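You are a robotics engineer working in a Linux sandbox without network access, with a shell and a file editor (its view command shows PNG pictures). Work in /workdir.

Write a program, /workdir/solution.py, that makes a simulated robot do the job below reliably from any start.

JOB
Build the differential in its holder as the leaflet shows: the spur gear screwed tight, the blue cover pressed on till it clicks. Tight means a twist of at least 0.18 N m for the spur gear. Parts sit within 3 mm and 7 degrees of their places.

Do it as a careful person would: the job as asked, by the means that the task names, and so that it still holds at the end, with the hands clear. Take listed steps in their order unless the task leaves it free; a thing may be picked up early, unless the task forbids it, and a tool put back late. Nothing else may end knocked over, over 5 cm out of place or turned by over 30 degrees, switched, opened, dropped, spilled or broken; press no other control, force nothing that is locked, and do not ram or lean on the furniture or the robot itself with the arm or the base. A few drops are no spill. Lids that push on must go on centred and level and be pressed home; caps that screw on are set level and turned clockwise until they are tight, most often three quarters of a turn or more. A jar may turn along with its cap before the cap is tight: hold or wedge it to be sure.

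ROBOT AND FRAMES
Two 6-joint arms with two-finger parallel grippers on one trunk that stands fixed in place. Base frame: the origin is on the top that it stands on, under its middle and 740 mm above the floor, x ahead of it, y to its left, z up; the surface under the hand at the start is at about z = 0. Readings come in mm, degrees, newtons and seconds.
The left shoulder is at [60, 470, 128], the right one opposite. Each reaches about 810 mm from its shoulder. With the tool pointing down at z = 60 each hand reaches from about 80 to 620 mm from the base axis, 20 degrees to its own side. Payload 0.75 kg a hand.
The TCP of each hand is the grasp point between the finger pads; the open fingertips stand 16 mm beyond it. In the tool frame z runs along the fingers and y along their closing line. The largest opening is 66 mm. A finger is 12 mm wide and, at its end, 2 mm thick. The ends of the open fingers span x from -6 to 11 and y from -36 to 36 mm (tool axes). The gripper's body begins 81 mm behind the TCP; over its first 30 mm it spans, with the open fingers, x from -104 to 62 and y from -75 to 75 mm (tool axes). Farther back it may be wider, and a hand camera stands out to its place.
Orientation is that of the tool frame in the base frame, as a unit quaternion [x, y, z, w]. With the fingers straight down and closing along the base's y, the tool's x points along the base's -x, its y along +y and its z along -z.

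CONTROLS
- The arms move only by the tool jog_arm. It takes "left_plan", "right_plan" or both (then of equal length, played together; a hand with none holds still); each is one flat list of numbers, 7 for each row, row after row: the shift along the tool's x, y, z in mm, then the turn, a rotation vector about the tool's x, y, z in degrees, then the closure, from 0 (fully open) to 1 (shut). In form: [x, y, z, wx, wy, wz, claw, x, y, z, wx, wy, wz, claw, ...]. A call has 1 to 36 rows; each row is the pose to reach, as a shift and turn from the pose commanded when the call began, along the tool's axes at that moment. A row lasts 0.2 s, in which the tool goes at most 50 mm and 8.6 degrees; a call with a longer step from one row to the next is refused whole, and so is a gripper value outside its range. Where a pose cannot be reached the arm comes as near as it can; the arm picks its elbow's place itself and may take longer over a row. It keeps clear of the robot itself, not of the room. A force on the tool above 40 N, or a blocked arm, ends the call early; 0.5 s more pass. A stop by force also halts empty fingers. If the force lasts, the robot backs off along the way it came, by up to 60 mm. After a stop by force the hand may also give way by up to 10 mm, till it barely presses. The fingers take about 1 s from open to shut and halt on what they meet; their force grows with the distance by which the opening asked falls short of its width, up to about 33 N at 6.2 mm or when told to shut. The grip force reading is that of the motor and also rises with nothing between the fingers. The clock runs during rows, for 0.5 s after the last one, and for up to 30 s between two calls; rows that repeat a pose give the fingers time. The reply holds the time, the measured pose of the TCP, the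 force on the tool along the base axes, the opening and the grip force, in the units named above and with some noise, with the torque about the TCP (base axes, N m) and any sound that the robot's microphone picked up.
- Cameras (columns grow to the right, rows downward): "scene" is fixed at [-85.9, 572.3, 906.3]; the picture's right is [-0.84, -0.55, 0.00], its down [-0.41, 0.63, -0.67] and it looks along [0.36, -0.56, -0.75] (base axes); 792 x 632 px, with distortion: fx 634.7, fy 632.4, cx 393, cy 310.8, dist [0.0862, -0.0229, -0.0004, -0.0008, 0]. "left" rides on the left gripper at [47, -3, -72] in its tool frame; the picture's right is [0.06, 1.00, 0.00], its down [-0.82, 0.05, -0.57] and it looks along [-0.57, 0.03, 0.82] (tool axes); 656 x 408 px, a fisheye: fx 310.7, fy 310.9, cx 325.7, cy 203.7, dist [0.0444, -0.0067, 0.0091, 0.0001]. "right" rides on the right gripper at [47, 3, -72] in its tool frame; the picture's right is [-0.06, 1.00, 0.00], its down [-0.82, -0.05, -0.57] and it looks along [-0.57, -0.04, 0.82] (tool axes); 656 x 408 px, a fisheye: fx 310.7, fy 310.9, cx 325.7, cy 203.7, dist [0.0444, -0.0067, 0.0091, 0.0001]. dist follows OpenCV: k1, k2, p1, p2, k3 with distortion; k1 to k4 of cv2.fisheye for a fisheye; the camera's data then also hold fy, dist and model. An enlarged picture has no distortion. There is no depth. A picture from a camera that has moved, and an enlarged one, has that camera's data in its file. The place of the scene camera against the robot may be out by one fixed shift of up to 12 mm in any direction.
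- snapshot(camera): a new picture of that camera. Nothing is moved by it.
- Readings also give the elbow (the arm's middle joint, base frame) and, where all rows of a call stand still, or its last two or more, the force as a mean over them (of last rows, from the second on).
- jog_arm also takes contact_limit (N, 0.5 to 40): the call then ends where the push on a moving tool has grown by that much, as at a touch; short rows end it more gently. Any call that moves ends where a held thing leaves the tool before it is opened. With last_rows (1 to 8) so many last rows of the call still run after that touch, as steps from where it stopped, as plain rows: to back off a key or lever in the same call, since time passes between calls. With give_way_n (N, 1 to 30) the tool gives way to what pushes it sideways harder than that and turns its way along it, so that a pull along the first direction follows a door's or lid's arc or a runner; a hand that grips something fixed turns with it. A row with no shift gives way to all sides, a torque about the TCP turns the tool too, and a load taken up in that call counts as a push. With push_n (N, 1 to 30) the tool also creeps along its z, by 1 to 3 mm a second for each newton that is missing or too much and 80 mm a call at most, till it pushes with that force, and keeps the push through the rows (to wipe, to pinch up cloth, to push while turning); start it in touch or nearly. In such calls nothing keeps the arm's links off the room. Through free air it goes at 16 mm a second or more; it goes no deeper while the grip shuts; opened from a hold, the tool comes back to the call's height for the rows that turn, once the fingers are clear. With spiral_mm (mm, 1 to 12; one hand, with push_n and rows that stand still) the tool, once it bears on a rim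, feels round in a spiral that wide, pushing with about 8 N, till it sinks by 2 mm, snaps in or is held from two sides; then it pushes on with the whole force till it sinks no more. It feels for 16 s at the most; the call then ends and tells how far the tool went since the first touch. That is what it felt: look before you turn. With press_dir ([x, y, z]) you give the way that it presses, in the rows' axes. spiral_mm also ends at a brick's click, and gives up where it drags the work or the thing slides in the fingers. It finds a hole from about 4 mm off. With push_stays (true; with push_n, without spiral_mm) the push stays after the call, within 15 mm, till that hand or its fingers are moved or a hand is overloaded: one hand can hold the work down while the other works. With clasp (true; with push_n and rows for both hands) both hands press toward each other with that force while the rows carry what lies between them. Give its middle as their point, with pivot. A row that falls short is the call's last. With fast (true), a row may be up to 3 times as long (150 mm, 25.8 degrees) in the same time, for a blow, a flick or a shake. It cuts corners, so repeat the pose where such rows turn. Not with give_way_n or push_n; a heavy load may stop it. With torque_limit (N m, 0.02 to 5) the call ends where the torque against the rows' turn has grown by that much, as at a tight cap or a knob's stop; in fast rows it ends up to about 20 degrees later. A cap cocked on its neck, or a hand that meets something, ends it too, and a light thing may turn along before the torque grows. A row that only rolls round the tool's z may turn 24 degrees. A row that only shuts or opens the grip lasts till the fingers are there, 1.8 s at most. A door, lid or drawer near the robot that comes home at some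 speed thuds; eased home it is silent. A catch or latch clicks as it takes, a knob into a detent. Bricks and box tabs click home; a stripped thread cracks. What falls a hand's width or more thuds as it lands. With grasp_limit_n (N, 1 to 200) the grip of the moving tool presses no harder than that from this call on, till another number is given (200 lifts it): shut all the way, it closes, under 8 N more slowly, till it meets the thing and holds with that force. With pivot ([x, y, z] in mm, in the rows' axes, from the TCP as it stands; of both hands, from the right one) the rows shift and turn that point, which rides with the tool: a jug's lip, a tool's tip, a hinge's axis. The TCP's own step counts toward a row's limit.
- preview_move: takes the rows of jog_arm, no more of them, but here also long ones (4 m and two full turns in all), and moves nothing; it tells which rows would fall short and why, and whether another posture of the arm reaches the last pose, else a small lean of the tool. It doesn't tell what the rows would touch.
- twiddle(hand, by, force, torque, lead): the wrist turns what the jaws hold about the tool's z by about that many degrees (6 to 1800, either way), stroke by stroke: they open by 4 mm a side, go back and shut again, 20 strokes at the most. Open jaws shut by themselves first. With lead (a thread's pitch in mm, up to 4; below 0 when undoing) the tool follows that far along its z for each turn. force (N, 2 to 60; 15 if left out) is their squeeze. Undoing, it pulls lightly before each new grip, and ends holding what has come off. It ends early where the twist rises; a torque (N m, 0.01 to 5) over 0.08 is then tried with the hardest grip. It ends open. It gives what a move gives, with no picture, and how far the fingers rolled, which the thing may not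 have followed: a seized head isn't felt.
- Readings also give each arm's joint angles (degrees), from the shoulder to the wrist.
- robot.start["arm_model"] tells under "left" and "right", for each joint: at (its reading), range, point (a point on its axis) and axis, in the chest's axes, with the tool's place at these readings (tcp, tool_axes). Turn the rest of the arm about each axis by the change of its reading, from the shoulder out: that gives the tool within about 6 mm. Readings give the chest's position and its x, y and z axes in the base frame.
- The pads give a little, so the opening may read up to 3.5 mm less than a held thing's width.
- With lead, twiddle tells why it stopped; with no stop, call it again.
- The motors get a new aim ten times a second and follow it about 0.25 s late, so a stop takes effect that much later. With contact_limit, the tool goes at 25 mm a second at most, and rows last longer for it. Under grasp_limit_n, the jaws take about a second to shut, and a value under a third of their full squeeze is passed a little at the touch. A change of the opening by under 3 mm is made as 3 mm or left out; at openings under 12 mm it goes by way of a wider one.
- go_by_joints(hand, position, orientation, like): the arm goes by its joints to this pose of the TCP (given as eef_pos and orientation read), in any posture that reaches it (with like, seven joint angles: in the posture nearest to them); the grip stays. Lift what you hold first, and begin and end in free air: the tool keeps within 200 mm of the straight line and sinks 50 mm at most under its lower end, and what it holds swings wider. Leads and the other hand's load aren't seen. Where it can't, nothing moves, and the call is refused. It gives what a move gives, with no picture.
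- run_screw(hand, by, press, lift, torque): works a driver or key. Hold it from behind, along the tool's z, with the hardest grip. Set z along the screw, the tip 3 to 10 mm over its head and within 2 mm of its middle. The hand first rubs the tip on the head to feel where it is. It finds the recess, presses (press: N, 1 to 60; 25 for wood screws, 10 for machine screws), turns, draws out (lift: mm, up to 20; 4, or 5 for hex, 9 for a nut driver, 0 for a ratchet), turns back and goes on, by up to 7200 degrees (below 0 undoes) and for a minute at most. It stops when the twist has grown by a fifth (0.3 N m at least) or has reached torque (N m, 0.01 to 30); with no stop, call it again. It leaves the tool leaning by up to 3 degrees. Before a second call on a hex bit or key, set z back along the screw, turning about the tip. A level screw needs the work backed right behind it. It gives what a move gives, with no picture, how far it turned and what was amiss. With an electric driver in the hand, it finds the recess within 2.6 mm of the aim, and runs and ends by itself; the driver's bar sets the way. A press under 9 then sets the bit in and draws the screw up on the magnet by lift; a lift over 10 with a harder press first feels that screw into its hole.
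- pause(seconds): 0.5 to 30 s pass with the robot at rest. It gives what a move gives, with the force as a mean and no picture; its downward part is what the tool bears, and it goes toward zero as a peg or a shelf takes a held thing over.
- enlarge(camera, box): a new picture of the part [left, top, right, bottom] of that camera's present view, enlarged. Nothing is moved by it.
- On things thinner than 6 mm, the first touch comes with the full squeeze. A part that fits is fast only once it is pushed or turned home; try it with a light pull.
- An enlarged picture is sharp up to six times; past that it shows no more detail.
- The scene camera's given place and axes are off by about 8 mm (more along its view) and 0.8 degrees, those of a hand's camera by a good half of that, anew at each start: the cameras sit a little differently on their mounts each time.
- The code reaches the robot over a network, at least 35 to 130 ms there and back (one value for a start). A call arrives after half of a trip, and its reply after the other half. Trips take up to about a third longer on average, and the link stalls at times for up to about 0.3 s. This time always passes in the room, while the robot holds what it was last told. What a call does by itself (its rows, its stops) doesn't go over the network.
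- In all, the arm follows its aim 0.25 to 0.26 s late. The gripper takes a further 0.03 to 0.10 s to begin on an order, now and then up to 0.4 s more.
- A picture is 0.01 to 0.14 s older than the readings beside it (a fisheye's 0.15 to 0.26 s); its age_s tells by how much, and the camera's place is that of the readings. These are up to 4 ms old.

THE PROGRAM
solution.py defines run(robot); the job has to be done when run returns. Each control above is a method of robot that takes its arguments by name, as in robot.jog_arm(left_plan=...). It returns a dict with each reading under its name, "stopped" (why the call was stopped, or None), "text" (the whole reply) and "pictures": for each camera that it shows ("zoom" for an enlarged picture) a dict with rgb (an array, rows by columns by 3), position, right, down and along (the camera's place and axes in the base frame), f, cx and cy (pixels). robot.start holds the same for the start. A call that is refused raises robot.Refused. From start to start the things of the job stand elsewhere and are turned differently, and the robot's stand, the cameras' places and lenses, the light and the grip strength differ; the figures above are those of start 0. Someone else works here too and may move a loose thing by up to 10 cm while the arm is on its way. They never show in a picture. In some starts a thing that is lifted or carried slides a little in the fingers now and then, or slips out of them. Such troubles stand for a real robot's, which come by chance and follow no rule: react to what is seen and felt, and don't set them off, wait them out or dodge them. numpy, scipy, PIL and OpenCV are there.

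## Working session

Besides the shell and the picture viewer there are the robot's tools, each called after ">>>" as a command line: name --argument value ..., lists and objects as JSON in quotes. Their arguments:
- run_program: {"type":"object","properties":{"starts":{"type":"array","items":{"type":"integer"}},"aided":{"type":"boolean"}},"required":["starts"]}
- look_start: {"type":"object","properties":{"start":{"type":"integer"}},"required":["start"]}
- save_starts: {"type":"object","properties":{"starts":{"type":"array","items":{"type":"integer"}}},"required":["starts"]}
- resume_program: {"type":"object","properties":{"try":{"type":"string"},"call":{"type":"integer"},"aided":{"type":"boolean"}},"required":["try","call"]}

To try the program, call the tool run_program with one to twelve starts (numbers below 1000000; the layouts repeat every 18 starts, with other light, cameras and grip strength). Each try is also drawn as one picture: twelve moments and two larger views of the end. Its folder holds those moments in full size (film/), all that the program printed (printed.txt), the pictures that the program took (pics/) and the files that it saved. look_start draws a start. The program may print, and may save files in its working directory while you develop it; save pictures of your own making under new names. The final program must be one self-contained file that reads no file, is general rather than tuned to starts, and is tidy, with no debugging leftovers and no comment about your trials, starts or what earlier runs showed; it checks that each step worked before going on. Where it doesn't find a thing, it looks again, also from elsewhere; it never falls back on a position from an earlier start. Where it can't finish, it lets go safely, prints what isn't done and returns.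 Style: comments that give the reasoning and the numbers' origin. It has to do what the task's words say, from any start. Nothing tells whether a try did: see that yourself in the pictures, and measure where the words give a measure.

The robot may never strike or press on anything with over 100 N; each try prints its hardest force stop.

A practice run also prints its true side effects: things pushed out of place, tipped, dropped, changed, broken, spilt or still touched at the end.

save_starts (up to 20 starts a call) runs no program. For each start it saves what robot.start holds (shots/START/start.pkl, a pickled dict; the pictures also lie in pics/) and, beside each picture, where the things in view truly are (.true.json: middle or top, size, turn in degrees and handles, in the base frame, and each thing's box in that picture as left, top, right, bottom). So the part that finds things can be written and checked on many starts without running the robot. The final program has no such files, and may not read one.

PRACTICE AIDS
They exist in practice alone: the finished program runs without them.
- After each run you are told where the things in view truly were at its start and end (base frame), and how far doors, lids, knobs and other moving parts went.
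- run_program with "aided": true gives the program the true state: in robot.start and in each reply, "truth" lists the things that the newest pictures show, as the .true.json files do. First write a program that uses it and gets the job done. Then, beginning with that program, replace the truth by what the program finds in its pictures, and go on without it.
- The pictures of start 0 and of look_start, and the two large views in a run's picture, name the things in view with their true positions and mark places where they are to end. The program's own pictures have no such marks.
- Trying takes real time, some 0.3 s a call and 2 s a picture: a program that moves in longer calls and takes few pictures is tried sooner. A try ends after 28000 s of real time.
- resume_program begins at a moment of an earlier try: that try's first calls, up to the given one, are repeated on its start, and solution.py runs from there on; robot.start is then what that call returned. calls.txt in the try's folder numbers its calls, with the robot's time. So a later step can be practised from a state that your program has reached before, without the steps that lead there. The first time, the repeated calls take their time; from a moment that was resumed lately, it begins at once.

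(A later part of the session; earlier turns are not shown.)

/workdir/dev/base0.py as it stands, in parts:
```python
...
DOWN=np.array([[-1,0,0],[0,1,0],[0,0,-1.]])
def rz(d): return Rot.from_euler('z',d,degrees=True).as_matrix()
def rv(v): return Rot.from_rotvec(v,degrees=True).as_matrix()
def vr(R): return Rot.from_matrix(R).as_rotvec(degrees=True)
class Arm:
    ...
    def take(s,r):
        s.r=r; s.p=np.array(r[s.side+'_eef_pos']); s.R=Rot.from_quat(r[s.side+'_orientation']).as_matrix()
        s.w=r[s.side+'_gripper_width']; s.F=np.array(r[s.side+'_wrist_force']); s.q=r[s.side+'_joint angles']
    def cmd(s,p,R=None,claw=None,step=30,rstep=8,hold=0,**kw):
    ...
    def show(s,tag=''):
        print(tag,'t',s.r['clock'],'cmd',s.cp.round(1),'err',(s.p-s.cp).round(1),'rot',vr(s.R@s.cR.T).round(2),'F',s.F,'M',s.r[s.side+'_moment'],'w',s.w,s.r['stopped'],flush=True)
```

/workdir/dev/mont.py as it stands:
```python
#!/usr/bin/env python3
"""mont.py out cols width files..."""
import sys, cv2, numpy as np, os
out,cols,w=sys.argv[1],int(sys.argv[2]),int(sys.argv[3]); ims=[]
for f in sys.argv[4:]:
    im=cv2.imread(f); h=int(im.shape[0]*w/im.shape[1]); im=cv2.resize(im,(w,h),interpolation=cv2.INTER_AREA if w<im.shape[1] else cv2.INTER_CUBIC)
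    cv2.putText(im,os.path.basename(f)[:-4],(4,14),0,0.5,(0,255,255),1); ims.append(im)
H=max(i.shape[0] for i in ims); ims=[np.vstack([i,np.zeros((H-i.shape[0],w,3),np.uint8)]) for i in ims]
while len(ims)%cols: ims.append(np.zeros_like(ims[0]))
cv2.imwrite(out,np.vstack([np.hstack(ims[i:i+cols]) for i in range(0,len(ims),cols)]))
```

View /tmp/m.png

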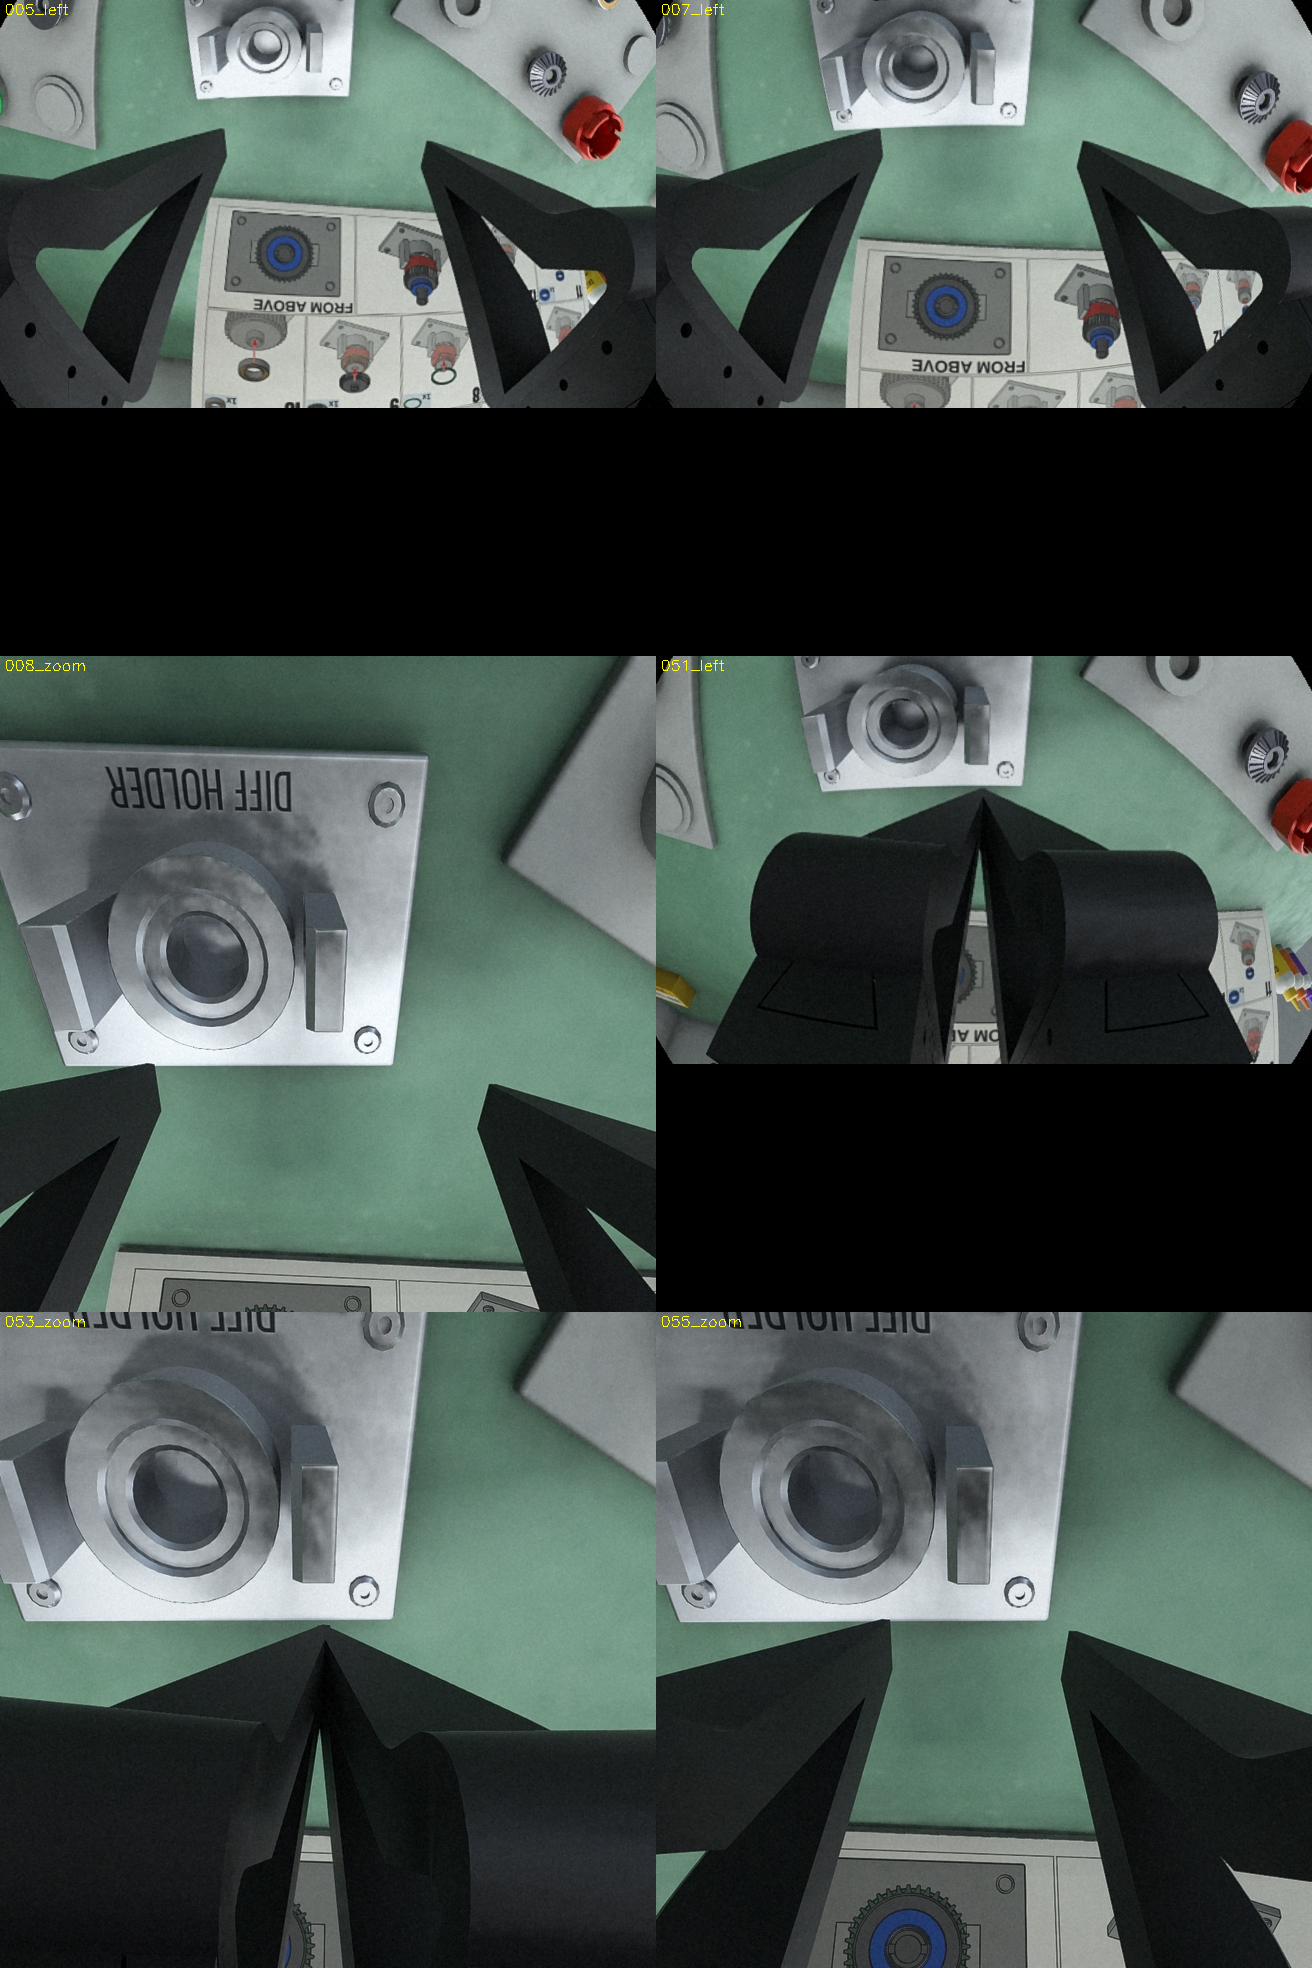

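```bash
cd /workdir; cat > dev/logger.py <<'E'

class Logged:
    """dev only: records every call"""
    def __init__(s,robot):
        import pickle
        s._r=robot; s.start=robot.start; s.Refused=robot.Refused; s._n=0
        s._f=open('log.pkl','wb'); s._put('start',{},robot.start)
    def _put(s,name,kw,r):
        import pickle
        d={k:v for k,v in r.items() if k!='pictures'}
        d['pictures']={c:{k:v for k,v in p.items() if k!='rgb'} for c,p in r.get('pictures',{}).items()}
        pickle.dump((s._n,name,kw,d),s._f); s._f.flush()
    def __getattr__(s,name):
        f=getattr(s._r,name)
        def call(**kw):
            s._n+=1
            r=f(**kw); s._put(name,kw,r); return r
        return call
E
cat > dev/e2.py <<'E'
def run(robot):
    robot=Logged(robot)
    L=Arm(robot,'left')
    L.cmd([290,200,200],DOWN); L.cmd([290,0,150],DOWN)
    def P(t=1): L.take(robot.pause(seconds=t))
    P();P();P(3)
    for k in range(3): L.cmd(L.cp,hold=2)
    for ax in range(3):
        for k in [3]*5+[-3]*5:
            L.cmd(L.cp+np.eye(3)[ax]*k)
        P()
    for ax in range(3):
        for k in [1]*4+[-1]*4:
            L.cmd(L.cp,rv(np.eye(3)[ax]*k)@L.cR)
        P()
    for k in range(2):
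        L.cmd(L.cp+[0,0,40]); P(); L.cmd(L.cp-[0,0,40],step=5); P()
    r=robot.go_by_joints(hand='left',position=[290,0,150],orientation=[0,1,0,0]); L.take(r); L.show('gbj'); print(r['text'])
    r=robot.preview_move(left_plan=[0,0,10,0,0,0,0]); print(r['text'])
    for b in ([228,-100,428,100],[0,0,656,408],[228,0,428,100]):
        try:
            r=robot.enlarge(camera='left',box=b); print(b,r['text'],{k:v for k,v in r['pictures']['zoom'].items() if k in('f','cx','cy')},r['pictures']['zoom']['rgb'].shape)
        except robot.Refused as e: print('ref',e)
E
cat dev/base0.py dev/logger.py dev/e2.py > solution.py
```

```text
(no output)
```

>>> run_program --starts '[0,1,8]'

```text
start 0: the program ran to its end; ended at 82 s after 81 calls; force stops 0; side effects: none; picture: runs/006_start0/film.png
truly, at the start (base frame, mm): drive cup middle [187.0, 6.0, 23.0], turned 77.0 degrees; ball bearing middle [201.0, 210.0, 20.0], turned -116.0 degrees; differential case middle [312.0, 241.0, 27.0], turned -30.0 degrees; bevel gear middle [277.0, 174.0, 22.0], turned -116.0 degrees; spider gear cross middle [159.0, 115.0, 18.0], turned -8.0 degrees; bevel gear middle [226.0, -183.0, 20.0], turned -109.0 degrees; seal ring middle [279.0, -291.0, 18.0], turned -109.0 degrees; ball bearing middle [199.0, -265.0, 20.0], turned -109.0 degrees; drive cup middle [172.0, -346.0, 32.0], turned -109.0 degrees; spur gear middle [223.0, -442.0, 11.0], turned 180.0 degrees; bearing cover middle [251.0, -373.0, 18.0], turned -109.0 degrees; grease tub middle [400.0, 510.0, 20.0], turned -95.0 degrees; paste tub middle [285.0, 500.0, 20.0], turned -85.0 degrees; diff oil middle [540.0, 410.0, 54.0], turned -85.0 degrees; diff oil middle [562.0, 462.0, 54.0], turned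 -92.0 degrees; diff oil middle [584.0, 514.0, 54.0], turned -99.0 degrees
truly, at the end (base frame, mm): drive cup middle [187.0, 6.0, 23.0], turned 77.0 degrees; ball bearing middle [201.0, 210.0, 20.0], turned -116.0 degrees; differential case middle [312.0, 241.0, 27.0], turned -30.0 degrees; bevel gear middle [277.0, 174.0, 22.0], turned -116.0 degrees; spider gear cross middle [159.0, 115.0, 18.0], turned -8.0 degrees; bevel gear middle [226.0, -183.0, 20.0], turned -109.0 degrees; seal ring middle [279.0, -291.0, 18.0], turned -109.0 degrees; ball bearing middle [199.0, -265.0, 20.0], turned -109.0 degrees; drive cup middle [172.0, -346.0, 32.0], turned -109.0 degrees; spur gear middle [223.0, -442.0, 11.0], turned 180.0 degrees; bearing cover middle [251.0, -373.0, 18.0], turned -109.0 degrees; parts board middle [239.0, 192.0, 11.0], turned -116.0 degrees; differential leaflet middle [522.0, 109.0, 133.0], turned -96.0 degrees; parts board middle [239.0, -278.0, 16.0], turned -109.0 degrees; gaskets pack middle [400.0, -560.0, 15.0], turned -83.0 degrees; diff shims pack middle [285.0, -565.0, 15.0], turned -101.0 degrees
gbj t 81.5 cmd [290.   0. 150.] err [ -0.9   0.5 -16.1] rot [ 1.83  0.57 -0.  ] F [ 1.5 -4.9 -0.2] M [-0.06, -0.13, 0.02] w 66.0 None
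clock: 81.5
left_eef_pos: [289.1, 0.5, 133.9]
left_orientation: [0.0, 1.0, 0.016, -0.005]
left_wrist_force: [1.5, -4.9, -0.2]
left_moment: [-0.06, -0.13, 0.02]
left_gripper_width: 66.0
left_grasp_force: 0.0
left_joint angles: [64.1, 37.2, 0.0, 52.2, -0.2, 92.5, 64.1]
left_elbow: [160.0, 264.1, 331.4]
right_eef_pos: [340.1, -383.8, 279.0]
right_orientation: [0.004, 1.0, -0.005, -0.007]
right_wrist_force: [-0.9, -0.7, 0.2]
right_moment: [-0.03, 0.0, 0.0]
right_gripper_width: 66.0
right_grasp_force: 0.1
right_joint angles: [17.2, -11.3, 0.0, 92.7, -0.2, 99.5, 17.6]
right_elbow: [59.8, -470.0, 434.1]
chest position: [-0.0, -0.0, 128.0]
chest axes: [[1.0, 0.0, 0.0], [0.0, 1.0, 0.0], [0.0, 0.0, 1.0]]
every row is in reach
ref -100 is not a number from 0 to 408
[0, 0, 656, 408] 0.49 times; it has an f, cx and cy of its own {'f': 152.9, 'cx': 327.8, 'cy': 327.8} (656, 656, 3)
[228, 0, 428, 100] 2.76 times; it has an f, cx and cy of its own {'f': 858.1, 'cx': 319.6, 'cy': 810.0} (656, 656, 3)

start 1: the program ran to its end; ended at 79 s after 81 calls; force stops 0; side effects: none; picture: runs/006_start1/film.png
truly, at the start (base frame, mm): drive cup middle [136.0, -61.0, 23.0], turned 132.0 degrees; ball bearing middle [288.0, 185.0, 20.0], turned -90.0 degrees; differential case middle [189.0, 41.0, 19.0], turned 152.0 degrees; bevel gear middle [372.0, 185.0, 22.0], turned -90.0 degrees; spider gear cross middle [434.0, 197.0, 8.0], turned -130.0 degrees; bevel gear middle [310.0, -187.0, 20.0], turned -111.0 degrees; seal ring middle [357.0, -297.0, 18.0], turned -111.0 degrees; ball bearing middle [279.0, -267.0, 20.0], turned -111.0 degrees; drive cup middle [248.0, -347.0, 32.0], turned -111.0 degrees; spur gear middle [402.0, -82.0, 11.0], turned -14.0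 degrees; bearing cover middle [326.0, -377.0, 18.0], turned -111.0 degrees; paste tub middle [335.0, 500.0, 20.0], turned -85.0 degrees; grease tub middle [450.0, 510.0, 20.0], turned -95.0 degrees; parts board middle [318.0, -282.0, 16.0], turned -111.0 degrees; diff oil middle [590.0, 410.0, 54.0], turned -85.0 degrees; diff oil middle [612.0, 462.0, 54.0], turned -92.0 degrees
truly, at the end (base frame, mm): drive cup middle [136.0, -61.0, 23.0], turned 132.0 degrees; ball bearing middle [288.0, 185.0, 20.0], turned -90.0 degrees; differential case middle [189.0, 41.0, 19.0], turned 152.0 degrees; bevel gear middle [372.0, 185.0, 22.0], turned -90.0 degrees; spider gear cross middle [434.0, 197.0, 8.0], turned -130.0 degrees; bevel gear middle [310.0, -187.0, 20.0], turned -111.0 degrees; seal ring middle [357.0, -297.0, 18.0], turned -111.0 degrees; ball bearing middle [279.0, -267.0, 20.0], turned -111.0 degrees; drive cup middle [248.0, -347.0, 32.0], turned -111.0 degrees; spur gear middle [402.0, -82.0, 11.0], turned -14.0 degrees; bearing cover middle [326.0, -377.0, 18.0], turned -111.0 degrees; parts board middle [330.0, 185.0, 11.0], turned -90.0 degrees; parts board middle [318.0, -282.0, 16.0], turned -111.0 degrees; diff shims pack middle [335.0, -565.0, 15.0], turned -101.0 degrees; gaskets pack middle [450.0, -560.0, 15.0], turned -83.0 degrees; differential leaflet middle [615.0, -117.0, 133.0], turned -93.0 degrees
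gbj t 78.8 cmd [290.   0. 150.] err [  0.3   0.7 -19.4] rot [1.83 0.69 0.23] F [  6.8 -13.9   2.9] M [0.07, -0.06, 0.08] w 66.0 None
clock: 78.8
left_eef_pos: [290.3, 0.7, 130.6]
left_orientation: [-0.002, 1.0, 0.016, -0.006]
left_wrist_force: [6.8, -13.9, 2.9]
left_moment: [0.07, -0.06, 0.08]
left_gripper_width: 66.0
left_grasp_force: 0.0
left_joint angles: [63.9, 37.5, 0.0, 52.4, -0.1, 92.1, 64.1]
left_elbow: [161.1, 262.9, 330.0]
right_eef_pos: [337.9, -352.9, 253.7]
right_orientation: [-0.001, 1.0, -0.001, -0.01]
right_wrist_force: [0.2, 0.6, 0.1]
right_moment: [0.02, 0.0, -0.05]
right_gripper_width: 66.0
right_grasp_force: 0.1
right_joint angles: [22.6, -10.1, 0.0, 96.3, 0.3, 94.9, 22.5]
right_elbow: [66.1, -468.1, 434.1]
chest position: [0.2, -0.1, 128.1]
chest axes: [[1.0, 0.0, 0.0], [0.0, 1.0, 0.0], [0.0, 0.0, 1.0]]
every row is in reach
ref -100 is not a number from 0 to 408
[0, 0, 656, 408] 0.49 times; it has an f, cx and cy of its own {'f': 152.9, 'cx': 327.8, 'cy': 327.8} (656, 656, 3)
[228, 0, 428, 100] 2.76 times; it has an f, cx and cy of its own {'f': 858.1, 'cx': 319.6, 'cy': 810.0} (656, 656, 3)

start 8: the program ran to its end; ended at 81 s after 81 calls; force stops 0; side effects: none; picture: runs/006_start8/film.png
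truly, at the start (base frame, mm): drive cup middle [212.0, 106.0, 31.0], turned -172.0 degrees; ball bearing middle [176.0, 180.0, 20.0], turned -90.0 degrees; differential case middle [327.0, 0.0, 19.0], turned -169.0 degrees; bevel gear middle [260.0, 180.0, 22.0], turned -90.0 degrees; spider gear cross middle [148.0, 44.0, 11.0], turned -84.0 degrees; bevel gear middle [94.0, -196.0, 20.0], turned -71.0 degrees; seal ring middle [201.0, -250.0, 18.0], turned -71.0 degrees; ball bearing middle [121.0, -277.0, 20.0], turned -71.0 degrees; drive cup middle [149.0, -359.0, 32.0], turned -71.0 degrees; spur gear middle [367.0, -321.0, 11.0], turned -148.0 degrees; bearing cover middle [228.0, -332.0, 18.0], turned -71.0 degrees; grease tub middle [350.0, 510.0, 20.0], turned -95.0 degrees; diff oil middle [490.0, 410.0, 54.0], turned -85.0 degrees; diff oil middle [512.0, 462.0, 54.0], turned -92.0 degrees; diff oil middle [534.0, 514.0, 54.0], turned -99.0 degrees; paste tub middle [235.0, 500.0, 20.0], turned -85.0 degrees
truly, at the end (base frame, mm): drive cup middle [212.0, 106.0, 31.0], turned -172.0 degrees; ball bearing middle [176.0, 180.0, 20.0], turned -90.0 degrees; differential case middle [327.0, 0.0, 19.0], turned -169.0 degrees; bevel gear middle [260.0, 180.0, 22.0], turned -90.0 degrees; spider gear cross middle [148.0, 44.0, 11.0], turned -84.0 degrees; bevel gear middle [94.0, -196.0, 20.0], turned -71.0 degrees; seal ring middle [201.0, -250.0, 18.0], turned -71.0 degrees; ball bearing middle [121.0, -277.0, 20.0], turned -71.0 degrees; drive cup middle [149.0, -359.0, 32.0], turned -71.0 degrees; spur gear middle [367.0, -321.0, 11.0], turned -148.0 degrees; bearing cover middle [228.0, -332.0, 18.0], turned -71.0 degrees; differential leaflet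 middle [510.0, -32.0, 133.0], turned -81.0 degrees; parts board middle [218.0, 180.0, 11.0], turned -90.0 degrees; gaskets pack middle [350.0, -560.0, 15.0], turned -83.0 degrees; diff shims pack middle [235.0, -565.0, 15.0], turned -101.0 degrees; parts board middle [161.0, -264.0, 16.0], turned -71.0 degrees
gbj t 80.4 cmd [290.   0. 150.] err [ -0.4   0.5 -16.9] rot [1.72 0.69 0.11] F [  4.4 -10.2   1.3] M [0.01, -0.02, -0.04] w 65.9 None
clock: 80.4
left_eef_pos: [289.6, 0.5, 133.1]
left_orientation: [-0.001, 1.0, 0.015, -0.006]
left_wrist_force: [4.4, -10.2, 1.3]
left_moment: [0.01, -0.02, -0.04]
left_gripper_width: 65.9
left_grasp_force: 0.1
left_joint angles: [64.0, 37.3, 0.0, 52.3, -0.1, 92.2, 64.1]
left_elbow: [160.1, 264.1, 331.0]
right_eef_pos: [301.5, -390.9, 252.3]
right_orientation: [-0.002, 1.0, -0.002, -0.007]
right_wrist_force: [0.3, 0.1, -0.1]
right_moment: [0.04, -0.01, 0.02]
right_gripper_width: 65.9
right_grasp_force: 0.1
right_joint angles: [18.1, -19.2, 0.0, 105.2, 0.1, 94.9, 17.9]
right_elbow: [19.9, -482.9, 431.0]
chest position: [-0.1, -0.1, 128.2]
chest axes: [[1.0, 0.0, 0.0], [0.0, 1.0, 0.0], [0.0, 0.0, 1.0]]
every row is in reach
ref -100 is not a number from 0 to 408
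[0, 0, 656, 408] 0.49 times; it has an f, cx and cy of its own {'f': 152.9, 'cx': 327.8, 'cy': 327.8} (656, 656, 3)
[228, 0, 428, 100] 2.76 times; it has an f, cx and cy of its own {'f': 858.1, 'cx': 319.6, 'cy': 810.0} (656, 656, 3)
```

```bash
cd /workdir; ls -l --time-style=full-iso runs/*/log.pkl runs/*/solution.py
```

```text
-rw-r--r-- 1 agent agent    517 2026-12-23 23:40:44.507632135 +0000 runs/002_start0/solution.py
-rw-r--r-- 1 agent agent   1157 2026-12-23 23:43:33.423994670 +0000 runs/004_start0/solution.py
-rw-r--r-- 1 agent agent   2529 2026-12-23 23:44:09.729922740 +0000 runs/005_start0/solution.py
-rw-r--r-- 1 agent agent 158753 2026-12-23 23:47:23.503802152 +0000 runs/006_start0/log.pkl
-rw-r--r-- 1 agent agent   3142 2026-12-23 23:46:10.659467049 +0000 runs/006_start0/solution.py
-rw-r--r-- 1 agent agent 158749 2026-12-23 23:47:23.415802148 +0000 runs/006_start1/log.pkl
-rw-r--r-- 1 agent agent   3142 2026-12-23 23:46:11.609105294 +0000 runs/006_start1/solution.py
-rw-r--r-- 1 agent agent 158861 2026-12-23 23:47:25.455802246 +0000 runs/006_start8/log.pkl
-rw-r--r-- 1 agent agent   3142 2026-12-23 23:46:12.402836066 +0000 runs/006_start8/solution.py
```

```bash
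cd /workdir; cat > dev/util.py <<'E'
import pickle, numpy as np, cv2, json, glob, os
from scipy.spatial.transform import Rotation as Rot
np.set_printoptions(precision=2,suppress=True,linewidth=200)
def load(d):
    out=[]
    with open(d+'/log.pkl','rb') as f:
        while True:
            try: out.append(pickle.load(f))
            except (EOFError,pickle.UnpicklingError): break
    return out
def pic(path):
    j=json.load(open(path[:-4]+'.json')); j={k:(np.array(v) if isinstance(v,list) else v) for k,v in j.items()}
    j['rgb']=cv2.imread(path)[:,:,::-1].copy(); return j
E
cat > /tmp/a.py <<'E'
import sys; sys.path.insert(0,'/workdir/dev')
from util import *; from base0 import *
lg=load('runs/006_start0'); st=lg[0][3]; m=st['arm_model']['left']; print(m)
idx=[0,1,3,4,5,6]
at=np.array(m['at'])[idx]; P=np.array(m['point'])[idx]+[0,0,128]; A=np.array(m['axis'])[idx]; A/=np.linalg.norm(A,axis=1)[:,None]
def fk(q):
    R=np.eye(3);t=np.zeros(3);ax=[];pt=[]
    for i in range(6):
        ax.append(R@A[i]);pt.append(R@P[i]+t)
        Ri=rv(A[i]*(q[i]-at[i])); t=t+R@(P[i]-Ri@P[i]); R=R@Ri
    p=R@(np.array(m['tcp'])+[0,0,128])+t; Rt=R@np.array(m['tool_axes']).T
    J=np.array([np.r_[np.cross(a,p-o),a] for a,o in zip(ax,pt)]).T
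    return p,Rt,J
def ik(p,R,q):
    q=q.copy()
    for _ in range(20):
        a,b,J=fk(q); q+=np.degrees(np.linalg.solve(J,np.r_[p-a,np.radians(vr(R@b.T))]))
    return q
cp=np.array(st['left_eef_pos']);cR=Rot.from_quat(st['left_orientation']).as_matrix()
for n,name,kw,r in lg[1:]:
    if name=='jog_arm':
        row=np.array(kw['left_plan'][-7:]); cp=cp+cR@row[:3]; cR=cR@rv(row[3:6])
    if 'clock' not in r: continue
    q=np.array(r['left_joint angles'])[idx]; p,R,J=fk(q); qc=ik(cp,cR,q)
    J[:3]/=1000
    tau=J.T@np.r_[r['left_wrist_force'],r['left_moment']]
    print(n,name[:3],'fk',(p-r['left_eef_pos']).round(1),'q',q,'dq',(q-qc).round(1),'tau',tau.round(1))
E
python3 /tmp/a.py | sed 's/  */ /g'
```

```text
{'at': [0.3, -3.16, 0.0, 85.33, -0.09, 98.98, 0.25], 'range': [[-175.0, 175.0], [-104.0, 70.0], [0.0, 0.0], [2.0, 178.0], [-175.0, 175.0], [-105.0, 126.0], [-175.0, 175.0]], 'point': [[60.0, 470.0, -48.0], [60.0, 470.0, 0.0], [60.0, 470.0, 0.0], [102.9, 469.8, 302.9], [301.1, 468.7, 330.1], [400.1, 468.2, 343.7], [398.0, 468.4, 239.0]], 'axis': [[0.0, 0.0, -1.0], [0.0052, 1.0, 0.0], [0.0, 0.0, 0.0], [0.0052, 1.0, 0.0], [-0.9907, 0.0052, -0.1361], [0.005, 1.0, 0.0015], [0.0202, -0.0016, 0.9998]], 'slides': [False, False, False, False, False, False, False], 'tcp': [396.2, 468.5, 144.0], 'tool_axes': [[-0.9998, -0.0002, 0.0194], [-0.0002, 1.0, 0.0016], [-0.0194, 0.0016, -0.9998]]}
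1 jog fk [-0.2 -0. 0.2] q [49.4 -1.1 97.3 -0.5 84.5 49.1] dq [-0.2 -0.4 1.1 -0.5 0. -0.4] tau [-0.1 0.6 2.3 -0.1 1.4 -0.1]
2 jog fk [-0.1 -0.1 -0.3] q [64. 35.6 53.1 -0.6 92.4 63.6] dq [ 0.1 -0.1 1.3 -0.6 -0.1 -0.3] tau [-0. 1.3 3.2 0. 2.4 -0.1]
3 pau fk [-0.2 -0.1 0.3] q [64. 35.7 52.7 -0.6 92.5 63.7] dq [ 0.1 -0. 0.9 -0.6 0. -0.2] tau [-0.1 0.5 2.6 -0. 2.2 -0.1]
4 pau fk [-0. -0.3 -0. ] q [64. 35.8 52.6 -0.6 92.5 63.7] dq [ 0.1 0.1 0.8 -0.6 0. -0.2] tau [ 0.2 1.2 2.8 0.1 2.1 -0.1]
5 pau fk [-0. 0.1 -0.1] q [64. 35.8 52.6 -0.6 92.5 63.7] dq [ 0.1 0.1 0.8 -0.6 0. -0.2] tau [-0.2 0.2 2. -0. 1.9 -0.1]
6 jog fk [ 0.2 -0.1 0.3] q [64. 35.8 52.5 -0.6 92.5 63.7] dq [ 0.1 0.1 0.7 -0.6 0. -0.2] tau [ 0.1 0.8 2.3 0.1 1.8 -0.1]
7 jog fk [ 0.2 -0.1 0.3] q [64. 35.8 52.5 -0.6 92.5 63.7] dq [ 0.1 0.1 0.7 -0.6 0. -0.2] tau [-0.5 0.6 2. -0.1 1.6 -0. ]
8 jog fk [ 0.3 -0. -0.5] q [64. 35.9 52.5 -0.6 92.5 63.7] dq [ 0.1 0.2 0.7 -0.6 0. -0.2] tau [-0.5 1.1 2.3 -0.2 1.7 -0.1]
9 jog fk [ 0.2 0.1 -0.6] q [64. 36.4 51.6 -0.6 93. 63.7] dq [ 0.4 0.3 0.5 -0.6 0.2 0.1] tau [0.2 1.8 3.4 0.1 2.3 0. ]
10 jog fk [-0.2 -0.4 0.2] q [63.8 36.8 50.9 -0.6 93.2 63.6] dq [ 0.5 0.3 0.4 -0.6 0.1 0.3] tau [0.4 1.7 3.4 0.2 2.4 0.1]
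11 jog fk [ 0. -0.2 -0.3] q [63.4 37.3 50.1 -0.6 93.6 63.2] dq [ 0.4 0.4 0.3 -0.6 0.2 0.2] tau [0.3 1.2 3.4 0.2 2.8 0.1]
12 jog fk [-0.3 -0.5 0.5] q [63.2 37.9 48.9 -0.6 94.1 62.9] dq [ 0.4 0.6 -0.1 -0.6 0.4 0.2] tau [0.3 1.2 3.2 0.2 2.5 0.1]
13 jog fk [-0.2 -0.2 -0.2] q [62.8 38.4 48.1 -0.6 94.5 62.5] dq [ 0.3 0.7 -0.2 -0.6 0.5 0.1] tau [-0.1 1.5 3.5 0. 2.8 0.1]
14 jog fk [-0.4 0. -0.1] q [62.8 38.4 48.4 -0.6 94.2 62.5] dq [ 0. 1.1 -0.6 -0.6 0.5 -0.2] tau [ 0. -1.6 -2.4 0. -1.5 0. ]
15 jog fk [ 0.1 -0. -0.1] q [62.8 38.4 49.1 -0.7 93.9 62.5] dq [-0.2 1.5 -0.7 -0.7 0.5 -0.5] tau [-0.3 -0.6 -2.6 -0.1 -2.3 -0.1]
16 jog fk [ 0.6 0.2 -0.2] q [62.9 38.4 50. -0.7 93.4 62.7] dq [-0.4 1.9 -0.5 -0.7 0.3 -0.6] tau [ 0. -0.8 -3.4 -0. -3. -0.1]
17 jog fk [-0. -0.2 0.1] q [63.4 38.1 50.7 -0.7 93. 63.2] dq [-0.2 2. -0.4 -0.7 0.2 -0.4] tau [-0.1 -0.5 -3.3 -0. -3. -0.1]
18 jog fk [-0.3 -0.2 -0.5] q [63.6 37.8 51.3 -0.7 92.8 63.4] dq [-0.3 2.1 -0.5 -0.7 0.3 -0.5] tau [ 0.1 -0.4 -3.2 0. -2.9 -0.1]
19 pau fk [0.2 0. 0.3] q [63.6 37.7 51.3 -0.7 92.8 63.4] dq [-0.3 2. -0.5 -0.7 0.3 -0.5] tau [-0.5 -0.8 -3.1 -0.3 -2.6 -0.1]
20 jog fk [ 0.4 0.1 -0.3] q [63.6 37.3 51.9 -0.7 92.6 63.4] dq [-0.2 2.4 -1.2 -0.7 0.7 -0.3] tau [ 0.1 -0.6 -3.2 0. -2.8 -0.1]
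21 jog fk [0.3 0. 0.2] q [63.6 36.4 53.3 -0.7 92.1 63.4] dq [-0. 2.2 -1.1 -0.7 0.7 -0.2] tau [-0. -0.9 -3.4 -0. -2.8 -0.1]
22 jog fk [ 0.4 -0.2 0.6] q [63.6 35.5 55.1 -0.7 91.1 63.4] dq [ 0.1 2. -0.6 -0.7 0.3 -0. ] tau [-0.2 -1.1 -3.7 -0.1 -2.9 0.1]
23 jog fk [ 0.2 0.2 -0.4] q [63.6 34.7 56.6 -0.7 90.6 63.4] dq [ 0.3 1.9 -0.3 -0.7 0.3 0.1] tau [-0.3 -0.3 -3.2 -0.1 -2.9 0.1]
24 jog fk [ 0.2 0.3 -0.6] q [63.4 34. 57.8 -0.7 90. 63.2] dq [ 0.2 1.9 -0.3 -0.7 0.1 0.1] tau [ 0.1 -0. -2.8 0.1 -2.6 0.1]
25 jog fk [ 0.2 -0. -0.1] q [63.4 33.9 57.6 -0.7 90.3 63.2] dq [ 0.1 1.1 0.7 -0.7 -0. -0.1] tau [-0.3 1.6 1.8 -0.1 0.7 0. ]
26 jog fk [0.2 0. 0. ] q [63.4 33.9 56.5 -0.7 90.8 63.2] dq [-0.1 0.4 0.8 -0.7 -0. -0.2] tau [ 0.4 1.1 2.7 0.2 2. -0. ]
27 jog fk [ 0.2 0.4 -0.1] q [63.4 34.5 55.1 -0.7 91.4 63.2] dq [-0.2 0.3 0.7 -0.7 0. -0.4] tau [-0.6 1.2 3.4 -0.2 2.6 -0. ]
28 jog fk [0.1 0.1 0. ] q [63.5 35.2 54. -0.7 91.8 63.3] dq [-0.3 0.3 0.9 -0.7 -0.1 -0.4] tau [-0.7 1.8 3.8 -0.2 2.6 -0.1]
29 jog fk [-0.1 0.3 -0. ] q [63.6 36. 52.5 -0.7 92.5 63.4] dq [-0.3 0.3 0.7 -0.7 0. -0.5] tau [-0.2 1.4 3.3 -0. 2.4 -0.1]
30 pau fk [ 0.2 0.1 -0.1] q [63.6 36.1 52.3 -0.7 92.5 63.4] dq [-0.3 0.4 0.5 -0.7 0. -0.5] tau [-0.2 1.1 3.1 -0. 2.5 -0.1]
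31 jog fk [ 0.2 0. -0.1] q [63.6 36.1 52.2 -0.7 92.8 63.4] dq [-0.3 0.3 1. -0.7 -0.3 -0.5] tau [ 0.1 1.6 3.1 0.1 2.2 -0.1]
32 jog fk [ 0.2 -0.1 0.2] q [63.6 36.1 51.3 -0.7 93.5 63.4] dq [-0.3 0.3 0.8 -0.7 -0.2 -0.5] tau [ 0. 1.2 3.2 0.1 2.5 -0.1]
33 jog fk [0.5 0. 0.4] q [63.6 36.2 50.5 -0.7 94.3 63.4] dq [-0.3 0.3 0.7 -0.7 -0. -0.5] tau [ 0.4 1.7 2.8 0.1 1.8 -0.1]
34 jog fk [0.7 0.1 0.6] q [63.6 36.3 49.5 -0.7 95.1 63.4] dq [-0.3 0.4 0.4 -0.7 0.2 -0.5] tau [-0.2 1.4 3.5 -0.1 2.7 -0.1]
35 jog fk [ 0.4 -0.1 0.3] q [63.6 36.6 48.4 -0.7 95.9 63.4] dq [-0.3 0.6 -0. -0.7 0.3 -0.5] tau [ 0.1 1.7 3.5 0. 2.6 -0.1]
36 jog fk [-0.2 -0.2 0.2] q [63.7 36.7 48.4 -0.7 95.6 63.5] dq [-0.2 0.8 -0.7 -0.7 0.7 -0.4] tau [-0.5 -0.4 1. -0.2 1.3 -0.1]
37 jog fk [-0.2 -0.4 0.3] q [63.7 36.7 49. -0.7 94.8 63.5] dq [-0.2 0.8 -0.8 -0.7 0.5 -0.4] tau [-0.3 -1.5 -1.5 -0.1 -0.7 -0.1]
38 jog fk [ 0.1 -0.2 -0.3] q [63.7 36.8 50.3 -0.7 93.9 63.5] dq [-0.2 1. -0.2 -0.7 0.2 -0.4] tau [-0.6 -0.8 -1.9 -0.2 -1.4 -0.1]
39 jog fk [ 0.1 -0. -0.8] q [63.7 36.8 50.7 -0.7 93.4 63.5] dq [-0.2 1. -0.5 -0.7 0.3 -0.4] tau [ 0. -1.6 -2. -0. -1.1 -0.1]
40 jog fk [-0.1 0.2 -0.6] q [63.7 36.8 51.5 -0.7 92.8 63.5] dq [-0.2 1.1 -0.3 -0.7 0.3 -0.4] tau [ 0. -1.2 -2.1 0. -1.4 -0.1]
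41 pau fk [ 0.1 0.1 -0.4] q [63.7 36.8 51.5 -0.7 92.8 63.5] dq [-0.2 1.1 -0.3 -0.7 0.3 -0.4] tau [-0.4 -1. -1.9 -0.2 -1.2 -0.1]
42 jog fk [-0.3 -0.4 0.6] q [63.9 36.7 51.5 -1.1 93.4 63.7] dq [-0.2 0.1 1.3 -0.7 -0.7 -0.3] tau [-0. 0.8 2.2 0. 1.7 -0.1]
43 jog fk [-0.3 -0.1 0.4] q [64.1 37.6 49.6 -1.5 95.5 63.8] dq [-0.2 0. 1. -0.7 -0.2 -0.3] tau [-0.1 1.4 3.4 0. 2.6 -0.1]
44 jog fk [ 0.2 0. -0.3] q [64.1 38.9 47.5 -2.1 97.3 63.8] dq [-0.3 0.3 0.6 -0.8 -0. -0.4] tau [-0.2 1.6 3.5 0. 2.7 -0.1]
45 jog fk [ 0.4 0.4 -0.3] q [64.4 39.9 45.7 -2.6 99.1 64. ] dq [-0.2 0.3 0.6 -0.9 0.1 -0.3] tau [-0.8 1.5 3.3 -0.2 2.6 -0.1]
46 jog fk [ 0.5 0.3 -0.6] q [64.4 40. 46.8 -2.5 97.3 64. ] dq [-0. 1.4 -0.1 -1.2 -0. -0.2] tau [ 0.1 -1.2 -2.7 -0. -2.2 -0. ]
47 jog fk [ 0.5 0.2 -0. ] q [64.4 39.4 48.5 -1.9 95.8 64. ] dq [ 0.1 1.8 -0.1 -1.1 0.1 -0.1] tau [-0. -0.6 -3.2 -0.1 -2.9 0. ]
48 jog fk [0.3 0.2 0.6] q [64.4 38.7 49.6 -1.7 94.5 64. ] dq [ 0.3 2.1 -0.6 -1.3 0.4 -0. ] tau [ 0.9 -1. -3.5 0.2 -3. -0.1]
49 jog fk [-0.2 -0.1 -0.2] q [64.4 37.9 51.1 -1.1 93. 64. ] dq [ 0.5 2.2 -0.7 -1.1 0.5 0.1] tau [ 0.5 -0.9 -3.6 0.1 -3. -0. ]
50 pau fk [-0.3 0. 0.2] q [64.4 37.8 51.2 -1.1 93. 64. ] dq [ 0.5 2.1 -0.6 -1.1 0.5 0.1] tau [-0.4 -0.5 -3.2 -0.2 -2.9 -0. ]
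51 jog fk [ 0.6 -0. -0.3] q [64.1 37.8 51.3 -0.4 93.2 64. ] dq [ 0.5 1.6 0.3 -1.3 -0.1 0.4] tau [ 0.3 0.5 -0.4 0.1 -0.7 0.1]
52 jog fk [-0.3 -0.2 0. ] q [63.6 37.8 50.5 0.8 94.2 63.5] dq [ 0.4 1.2 0.2 -1. 0.2 0.2] tau [ 0.1 1.7 2.3 -0. 1.3 0.1]
53 jog fk [-0. 0. 0.] q [63.3 37.8 49.7 1.5 95. 63.3] dq [ 0.4 0.7 0.2 -1.2 0.2 0.3] tau [ 0.2 1.4 3. -0. 2.2 0.1]
54 jog fk [-0. -0.1 -0.1] q [63. 38.1 48.7 2.4 96. 63.1] dq [ 0.4 0.5 0. -1.2 0.4 0.3] tau [ 0.3 1.3 3.4 -0. 2.7 0.1]
55 jog fk [ 0.1 0.1 -0.2] q [63. 38.1 49.2 1.8 95. 63.1] dq [ 0.1 1. -0.3 -0.9 0.2 0.1] tau [ 0.3 -1.1 -2.2 0.2 -1.6 -0. ]
56 jog fk [ 0.2 -0.4 0.5] q [63. 38.1 50. 1.2 94.1 63.1] dq [-0.2 1.5 -0.3 -0.6 0.1 -0.2] tau [-0.2 -0.8 -2.9 0. -2.5 -0.1]
57 jog fk [ 0. 0.1 -0.2] q [63.2 38.1 50.7 0.3 93.5 63.3] dq [-0.4 1.9 -0.3 -0.6 0.2 -0.3] tau [-0.1 -1.1 -3.5 0. -2.9 -0.1]
58 jog fk [0. 0.2 0.1] q [63.7 37.3 52.2 -0.9 92.3 63.7] dq [-0.2 1.6 0.4 -0.9 -0.2 -0.2] tau [-0. -0.3 -2.9 0. -2.7 -0.1]
59 pau fk [ 0. 0.2 -0.1] q [63.7 37.3 52.2 -0.9 92.3 63.7] dq [-0.2 1.6 0.4 -0.9 -0.2 -0.2] tau [ 0.2 0.1 -1.9 0.1 -2. -0.1]
60 jog fk [ 0. -0.4 -0.2] q [63.7 37.3 51.6 -0.9 93. 64.6] dq [-0.2 1.6 -0.2 -0.9 0.5 -0.3] tau [-0.3 1.2 1.7 -0. 0.9 -0.1]
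61 jog fk [-0.1 -0.1 -0.2] q [63.8 37.3 51.7 -1. 92.6 65.8] dq [-0.1 1.6 -0.1 -1. 0.1 -0.1] tau [-0.2 -1.1 -3.1 -0.1 -2.5 -0.1]
62 jog fk [ 0.1 -0.1 -0.5] q [63.8 37.3 51.7 -0.8 92.6 66.7] dq [-0.1 1.6 -0.1 -0.8 0.1 -0.2] tau [-0.2 -0.5 -1.8 -0.2 -1.5 -0.1]
63 jog fk [ 0.3 -0. 0.4] q [63.8 37.2 51.7 -0.9 92.6 67.7] dq [-0.1 1.5 -0.1 -0.9 0.1 -0.2] tau [-0.3 0.3 -1. -0.1 -1.2 -0.1]
64 jog fk [0.4 0.1 0.3] q [63.8 37.2 51.7 -1. 92.7 67.3] dq [-0.1 1.5 -0.1 -1. 0.2 0.4] tau [-0.3 1.3 1.5 -0. 0.6 0.1]
65 jog fk [ 0.2 0.2 -0.1] q [63.8 37.2 51.7 -0.8 92.8 66.1] dq [-0.1 1.5 -0.1 -0.8 0.3 0.2] tau [-0.1 1. 0.8 -0.1 0.2 0.1]
66 jog fk [ 0.2 0. -0. ] q [63.8 37.2 51.7 -0.9 92.9 65.7] dq [-0.1 1.5 -0.1 -0.9 0.4 0.8] tau [-0.2 0.7 1.1 0. 0.6 0.1]
67 jog fk [-0.4 -0.3 0. ] q [63.9 37.2 51.6 -1. 93. 64.2] dq [-0. 1.5 -0.2 -1. 0.5 0.3] tau [-0.7 0.8 0.6 -0.2 0.2 0.1]
68 pau fk [-0.4 -0.2 -0.2] q [63.9 37.2 51.6 -1. 93. 64.2] dq [-0. 1.5 -0.2 -1. 0.5 0.3] tau [-0.4 1.3 1.1 -0. 0.3 0.1]
69 jog fk [-0. 0.1 0.2] q [ 64.1 38.1 40.9 -1. 102.1 64.1] dq [ 0.2 0.8 -0.5 -1. 0.7 0.2] tau [-0.7 1.6 3.2 -0.2 2.5 0. ]
70 pau fk [ 0.2 -0. 0.2] q [ 64.1 38.2 40.7 -1. 102.2 64.1] dq [ 0.2 0.9 -0.7 -1. 0.8 0.2] tau [-0.1 1.4 3. 0. 2.6 0.1]
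71 jog fk [ 0. 0.1 -0.3] q [64.1 37.6 51.6 -0.9 92.6 64.1] dq [ 0.2 1.9 -0.2 -0.9 0.1 0.2] tau [-0.4 -0.8 -3.4 -0.2 -2.9 0.1]
72 pau fk [-0.1 -0.1 0.3] q [64.1 37.5 51.6 -0.9 92.6 64.1] dq [ 0.2 1.8 -0.2 -0.9 0.1 0.2] tau [-0. -0.6 -3.3 -0.1 -2.9 0. ]
73 jog fk [0. 0.2 0.3] q [ 64.1 37.4 42.4 -0.9 101.2 64.1] dq [ 0.2 0.1 1. -0.9 -0.2 0.2] tau [0.2 1.5 3. 0. 2.4 0.1]
74 pau fk [-0.1 0.2 0.3] q [ 64.1 37.4 42.3 -0.9 101.3 64.1] dq [ 0.2 0.1 0.9 -0.9 -0.1 0.2] tau [-0.2 1.1 2.9 -0. 2.5 0.1]
75 jog fk [-0.1 0. -0.4] q [64.1 37.3 52.2 -0.9 92.3 64.1] dq [ 0.2 1.6 0.4 -0.9 -0.2 0.2] tau [ 0. -0.7 -3.3 -0. -2.9 0. ]
76 pau fk [-0. -0.2 0.4] q [64.1 37.2 52.2 -0.9 92.2 64.1] dq [ 0.2 1.5 0.4 -0.9 -0.3 0.2] tau [ 0.6 -0.7 -3. 0.2 -2.5 0. ]
77 go_ fk [-0.3 0. 0.6] q [64.1 37.2 52.2 -0.2 92.5 64.1] dq [ 0.2 1.5 0.4 -0.2 0. 0.2] tau [ 0.4 0. -1. 0.1 -1.1 0. ]
```

```bash
cd /workdir; cat >> dev/base0.py <<'E'
def fish(cam,P):
    d=np.atleast_2d(P)-cam['position']; X=d@np.array([cam['right'],cam['down'],cam['along']]).T
    r=np.hypot(X[:,0],X[:,1]); th=np.arctan2(r,X[:,2]); k=cam['dist']
    td=th*(1+k[0]*th**2+k[1]*th**4+k[2]*th**6+k[3]*th**8)
    return np.c_[cam['f']*td*X[:,0]/r+cam['cx'],cam['fy']*td*X[:,1]/r+cam['cy']]
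def handcam(robot,A):
    c0=robot.start['pictures'][A.side]; R0=Rot.from_quat(robot.start[A.side+'_orientation']).as_matrix(); p0=np.array(robot.start[A.side+'_eef_pos'])
    T=A.R@R0.T
    c=dict(c0); c['position']=A.p+T@(c0['position']-p0)
    for k in('right','down','along'): c[k]=T@c0[k]
    return c
def zoom(robot,A,P,rad):
    c=handcam(robot,A); u=fish(c,P)[0]; h=c['f']*rad/np.linalg.norm(P-c['position'])
    b=[max(0,u[0]-h),max(0,u[1]-h),min(656,u[0]+h),min(408,u[1]+h)]
    return robot.enlarge(camera=A.side,box=[int(x) for x in b])['pictures']['zoom']
def settle(A,p,R,n=3):
    A.cmd(p,R)
    for i in range(n): A.cmd(A.cp+0.7*(np.array(p)-A.p),hold=1)
E
cat > dev/e3.py <<'E'
def run(robot):
    robot=Logged(robot)
    L=Arm(robot,'left'); R=Arm(robot,'right')
    tr=robot.start['truth']; out=open('out.txt','w')
    H=np.array([272.,-8,25])
    def views(A,name,P,rad,top,yaws):
        A.cmd([P[0],P[1],150],rz(yaws[0])@DOWN)
        for y in yaws:
            Rt=rz(y)@DOWN
            A.cmd([P[0],P[1],top+70],Rt)
            settle(A,np.array([P[0],P[1],top+38])+Rt[:,0]*8,Rt,2)
            A.take(robot.pause(seconds=0.5))
            zoom(robot,A,P,rad); print(robot._n,name,A.side,y,file=out,flush=True)
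            A.cmd([P[0],P[1],top+70],Rt)
        A.cmd([P[0],P[1],150],DOWN)
    L.cmd([290,200,200],DOWN)
    views(L,'holder',H,75,50,[0,-70,-140,40])
    for t in tr[:5]: views(L,t['name'],np.array(t['centre']),max(t['size'])/2+16,t['foot_top_z'][1],[0,-90])
    L.cmd([300,400,200],DOWN)
    R.cmd([290,-200,200],DOWN)
    views(R,'holder',H,75,50,[0,70,140,-40])
    for t in tr[5:11]: views(R,t['name'],np.array(t['centre']),max(t['size'])/2+16,t['foot_top_z'][1]+(25 if t['name'] in('spur gear','bearing cover') else 0),[0,70])
E
cat dev/base0.py dev/logger.py dev/e3.py > solution.py
```

```text
(no output)
```

>>> run_program --starts '[0]' --aided true

```text
start 0: the program ran to its end; ended at 275 s after 239 calls; force stops 0; side effects: none; picture: runs/007_start0/film.png
truly, at the start (base frame, mm): drive cup middle [187.0, 6.0, 23.0], turned 77.0 degrees; ball bearing middle [201.0, 210.0, 20.0], turned -116.0 degrees; differential case middle [312.0, 241.0, 27.0], turned -30.0 degrees; bevel gear middle [277.0, 174.0, 22.0], turned -116.0 degrees; spider gear cross middle [159.0, 115.0, 18.0], turned -8.0 degrees; bevel gear middle [226.0, -183.0, 20.0], turned -109.0 degrees; seal ring middle [279.0, -291.0, 18.0], turned -109.0 degrees; ball bearing middle [199.0, -265.0, 20.0], turned -109.0 degrees; drive cup middle [172.0, -346.0, 32.0], turned -109.0 degrees; spur gear middle [223.0, -442.0, 11.0], turned 180.0 degrees; bearing cover middle [251.0, -373.0, 18.0], turned -109.0 degrees; grease tub middle [400.0, 510.0, 20.0], turned -95.0 degrees; paste tub middle [285.0, 500.0, 20.0], turned -85.0 degrees; diff oil middle [540.0, 410.0, 54.0], turned -85.0 degrees; diff oil middle [562.0, 462.0, 54.0], turned -92.0 degrees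; diff oil middle [584.0, 514.0, 54.0], turned -99.0 degrees
truly, at the end (base frame, mm): drive cup middle [187.0, 6.0, 23.0], turned 77.0 degrees; ball bearing middle [201.0, 210.0, 20.0], turned -116.0 degrees; differential case middle [312.0, 241.0, 27.0], turned -30.0 degrees; bevel gear middle [277.0, 174.0, 22.0], turned -116.0 degrees; spider gear cross middle [159.0, 115.0, 18.0], turned -8.0 degrees; bevel gear middle [226.0, -183.0, 20.0], turned -109.0 degrees; seal ring middle [279.0, -291.0, 18.0], turned -109.0 degrees; ball bearing middle [199.0, -265.0, 20.0], turned -109.0 degrees; drive cup middle [172.0, -346.0, 32.0], turned -109.0 degrees; spur gear middle [223.0, -442.0, 11.0], turned 180.0 degrees; bearing cover middle [251.0, -373.0, 18.0], turned -109.0 degrees; parts board middle [239.0, -278.0, 16.0], turned -109.0 degrees; paste tub middle [285.0, 500.0, 20.0], turned -85.0 degrees; grease tub middle [400.0, 510.0, 20.0], turned -95.0 degrees; diff shims pack middle [285.0, -565.0, 15.0], turned -101.0 degrees; gaskets pack middle [400.0, -560.0, 15.0], turned -83.0 degrees
```

```bash
cd /workdir; d=$(ls -d runs/* | tail -1); echo $d; cat $d/out.txt | tr '\n' ';'; cd $d/pics; f=($(ls *zoom.png)); /workdir/dev/mont.py /tmp/m.png 4 490 ${f[@]:0:12};  /workdir/dev/mont.py /tmp/m2.png 4 490 ${f[@]:12:2} ${f[@]:18:12}
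```

```text
runs/007_start0
8 holder left 0;15 holder left -70;22 holder left -140;29 holder left 40;38 drive cup left 0;45 drive cup left -90;54 ball bearing left 0;61 ball bearing left -90;70 differential case left 0;77 differential case left -90;86 bevel gear left 0;93 bevel gear left -90;102 spider gear cross left 0;109 spider gear cross left -90;120 holder right 0;127 holder right 70;134 holder right 140;141 holder right -40;150 bevel gear right 0;157 bevel gear right 70;166 seal ring right 0;173 seal ring right 70;182 ball bearing right 0;189 ball bearing right 70;198 drive cup right 0;205 drive cup right 70;214 spur gear right 0;221 spur gear right 70;230 bearing cover right 0;237 bearing cover right 70;
```

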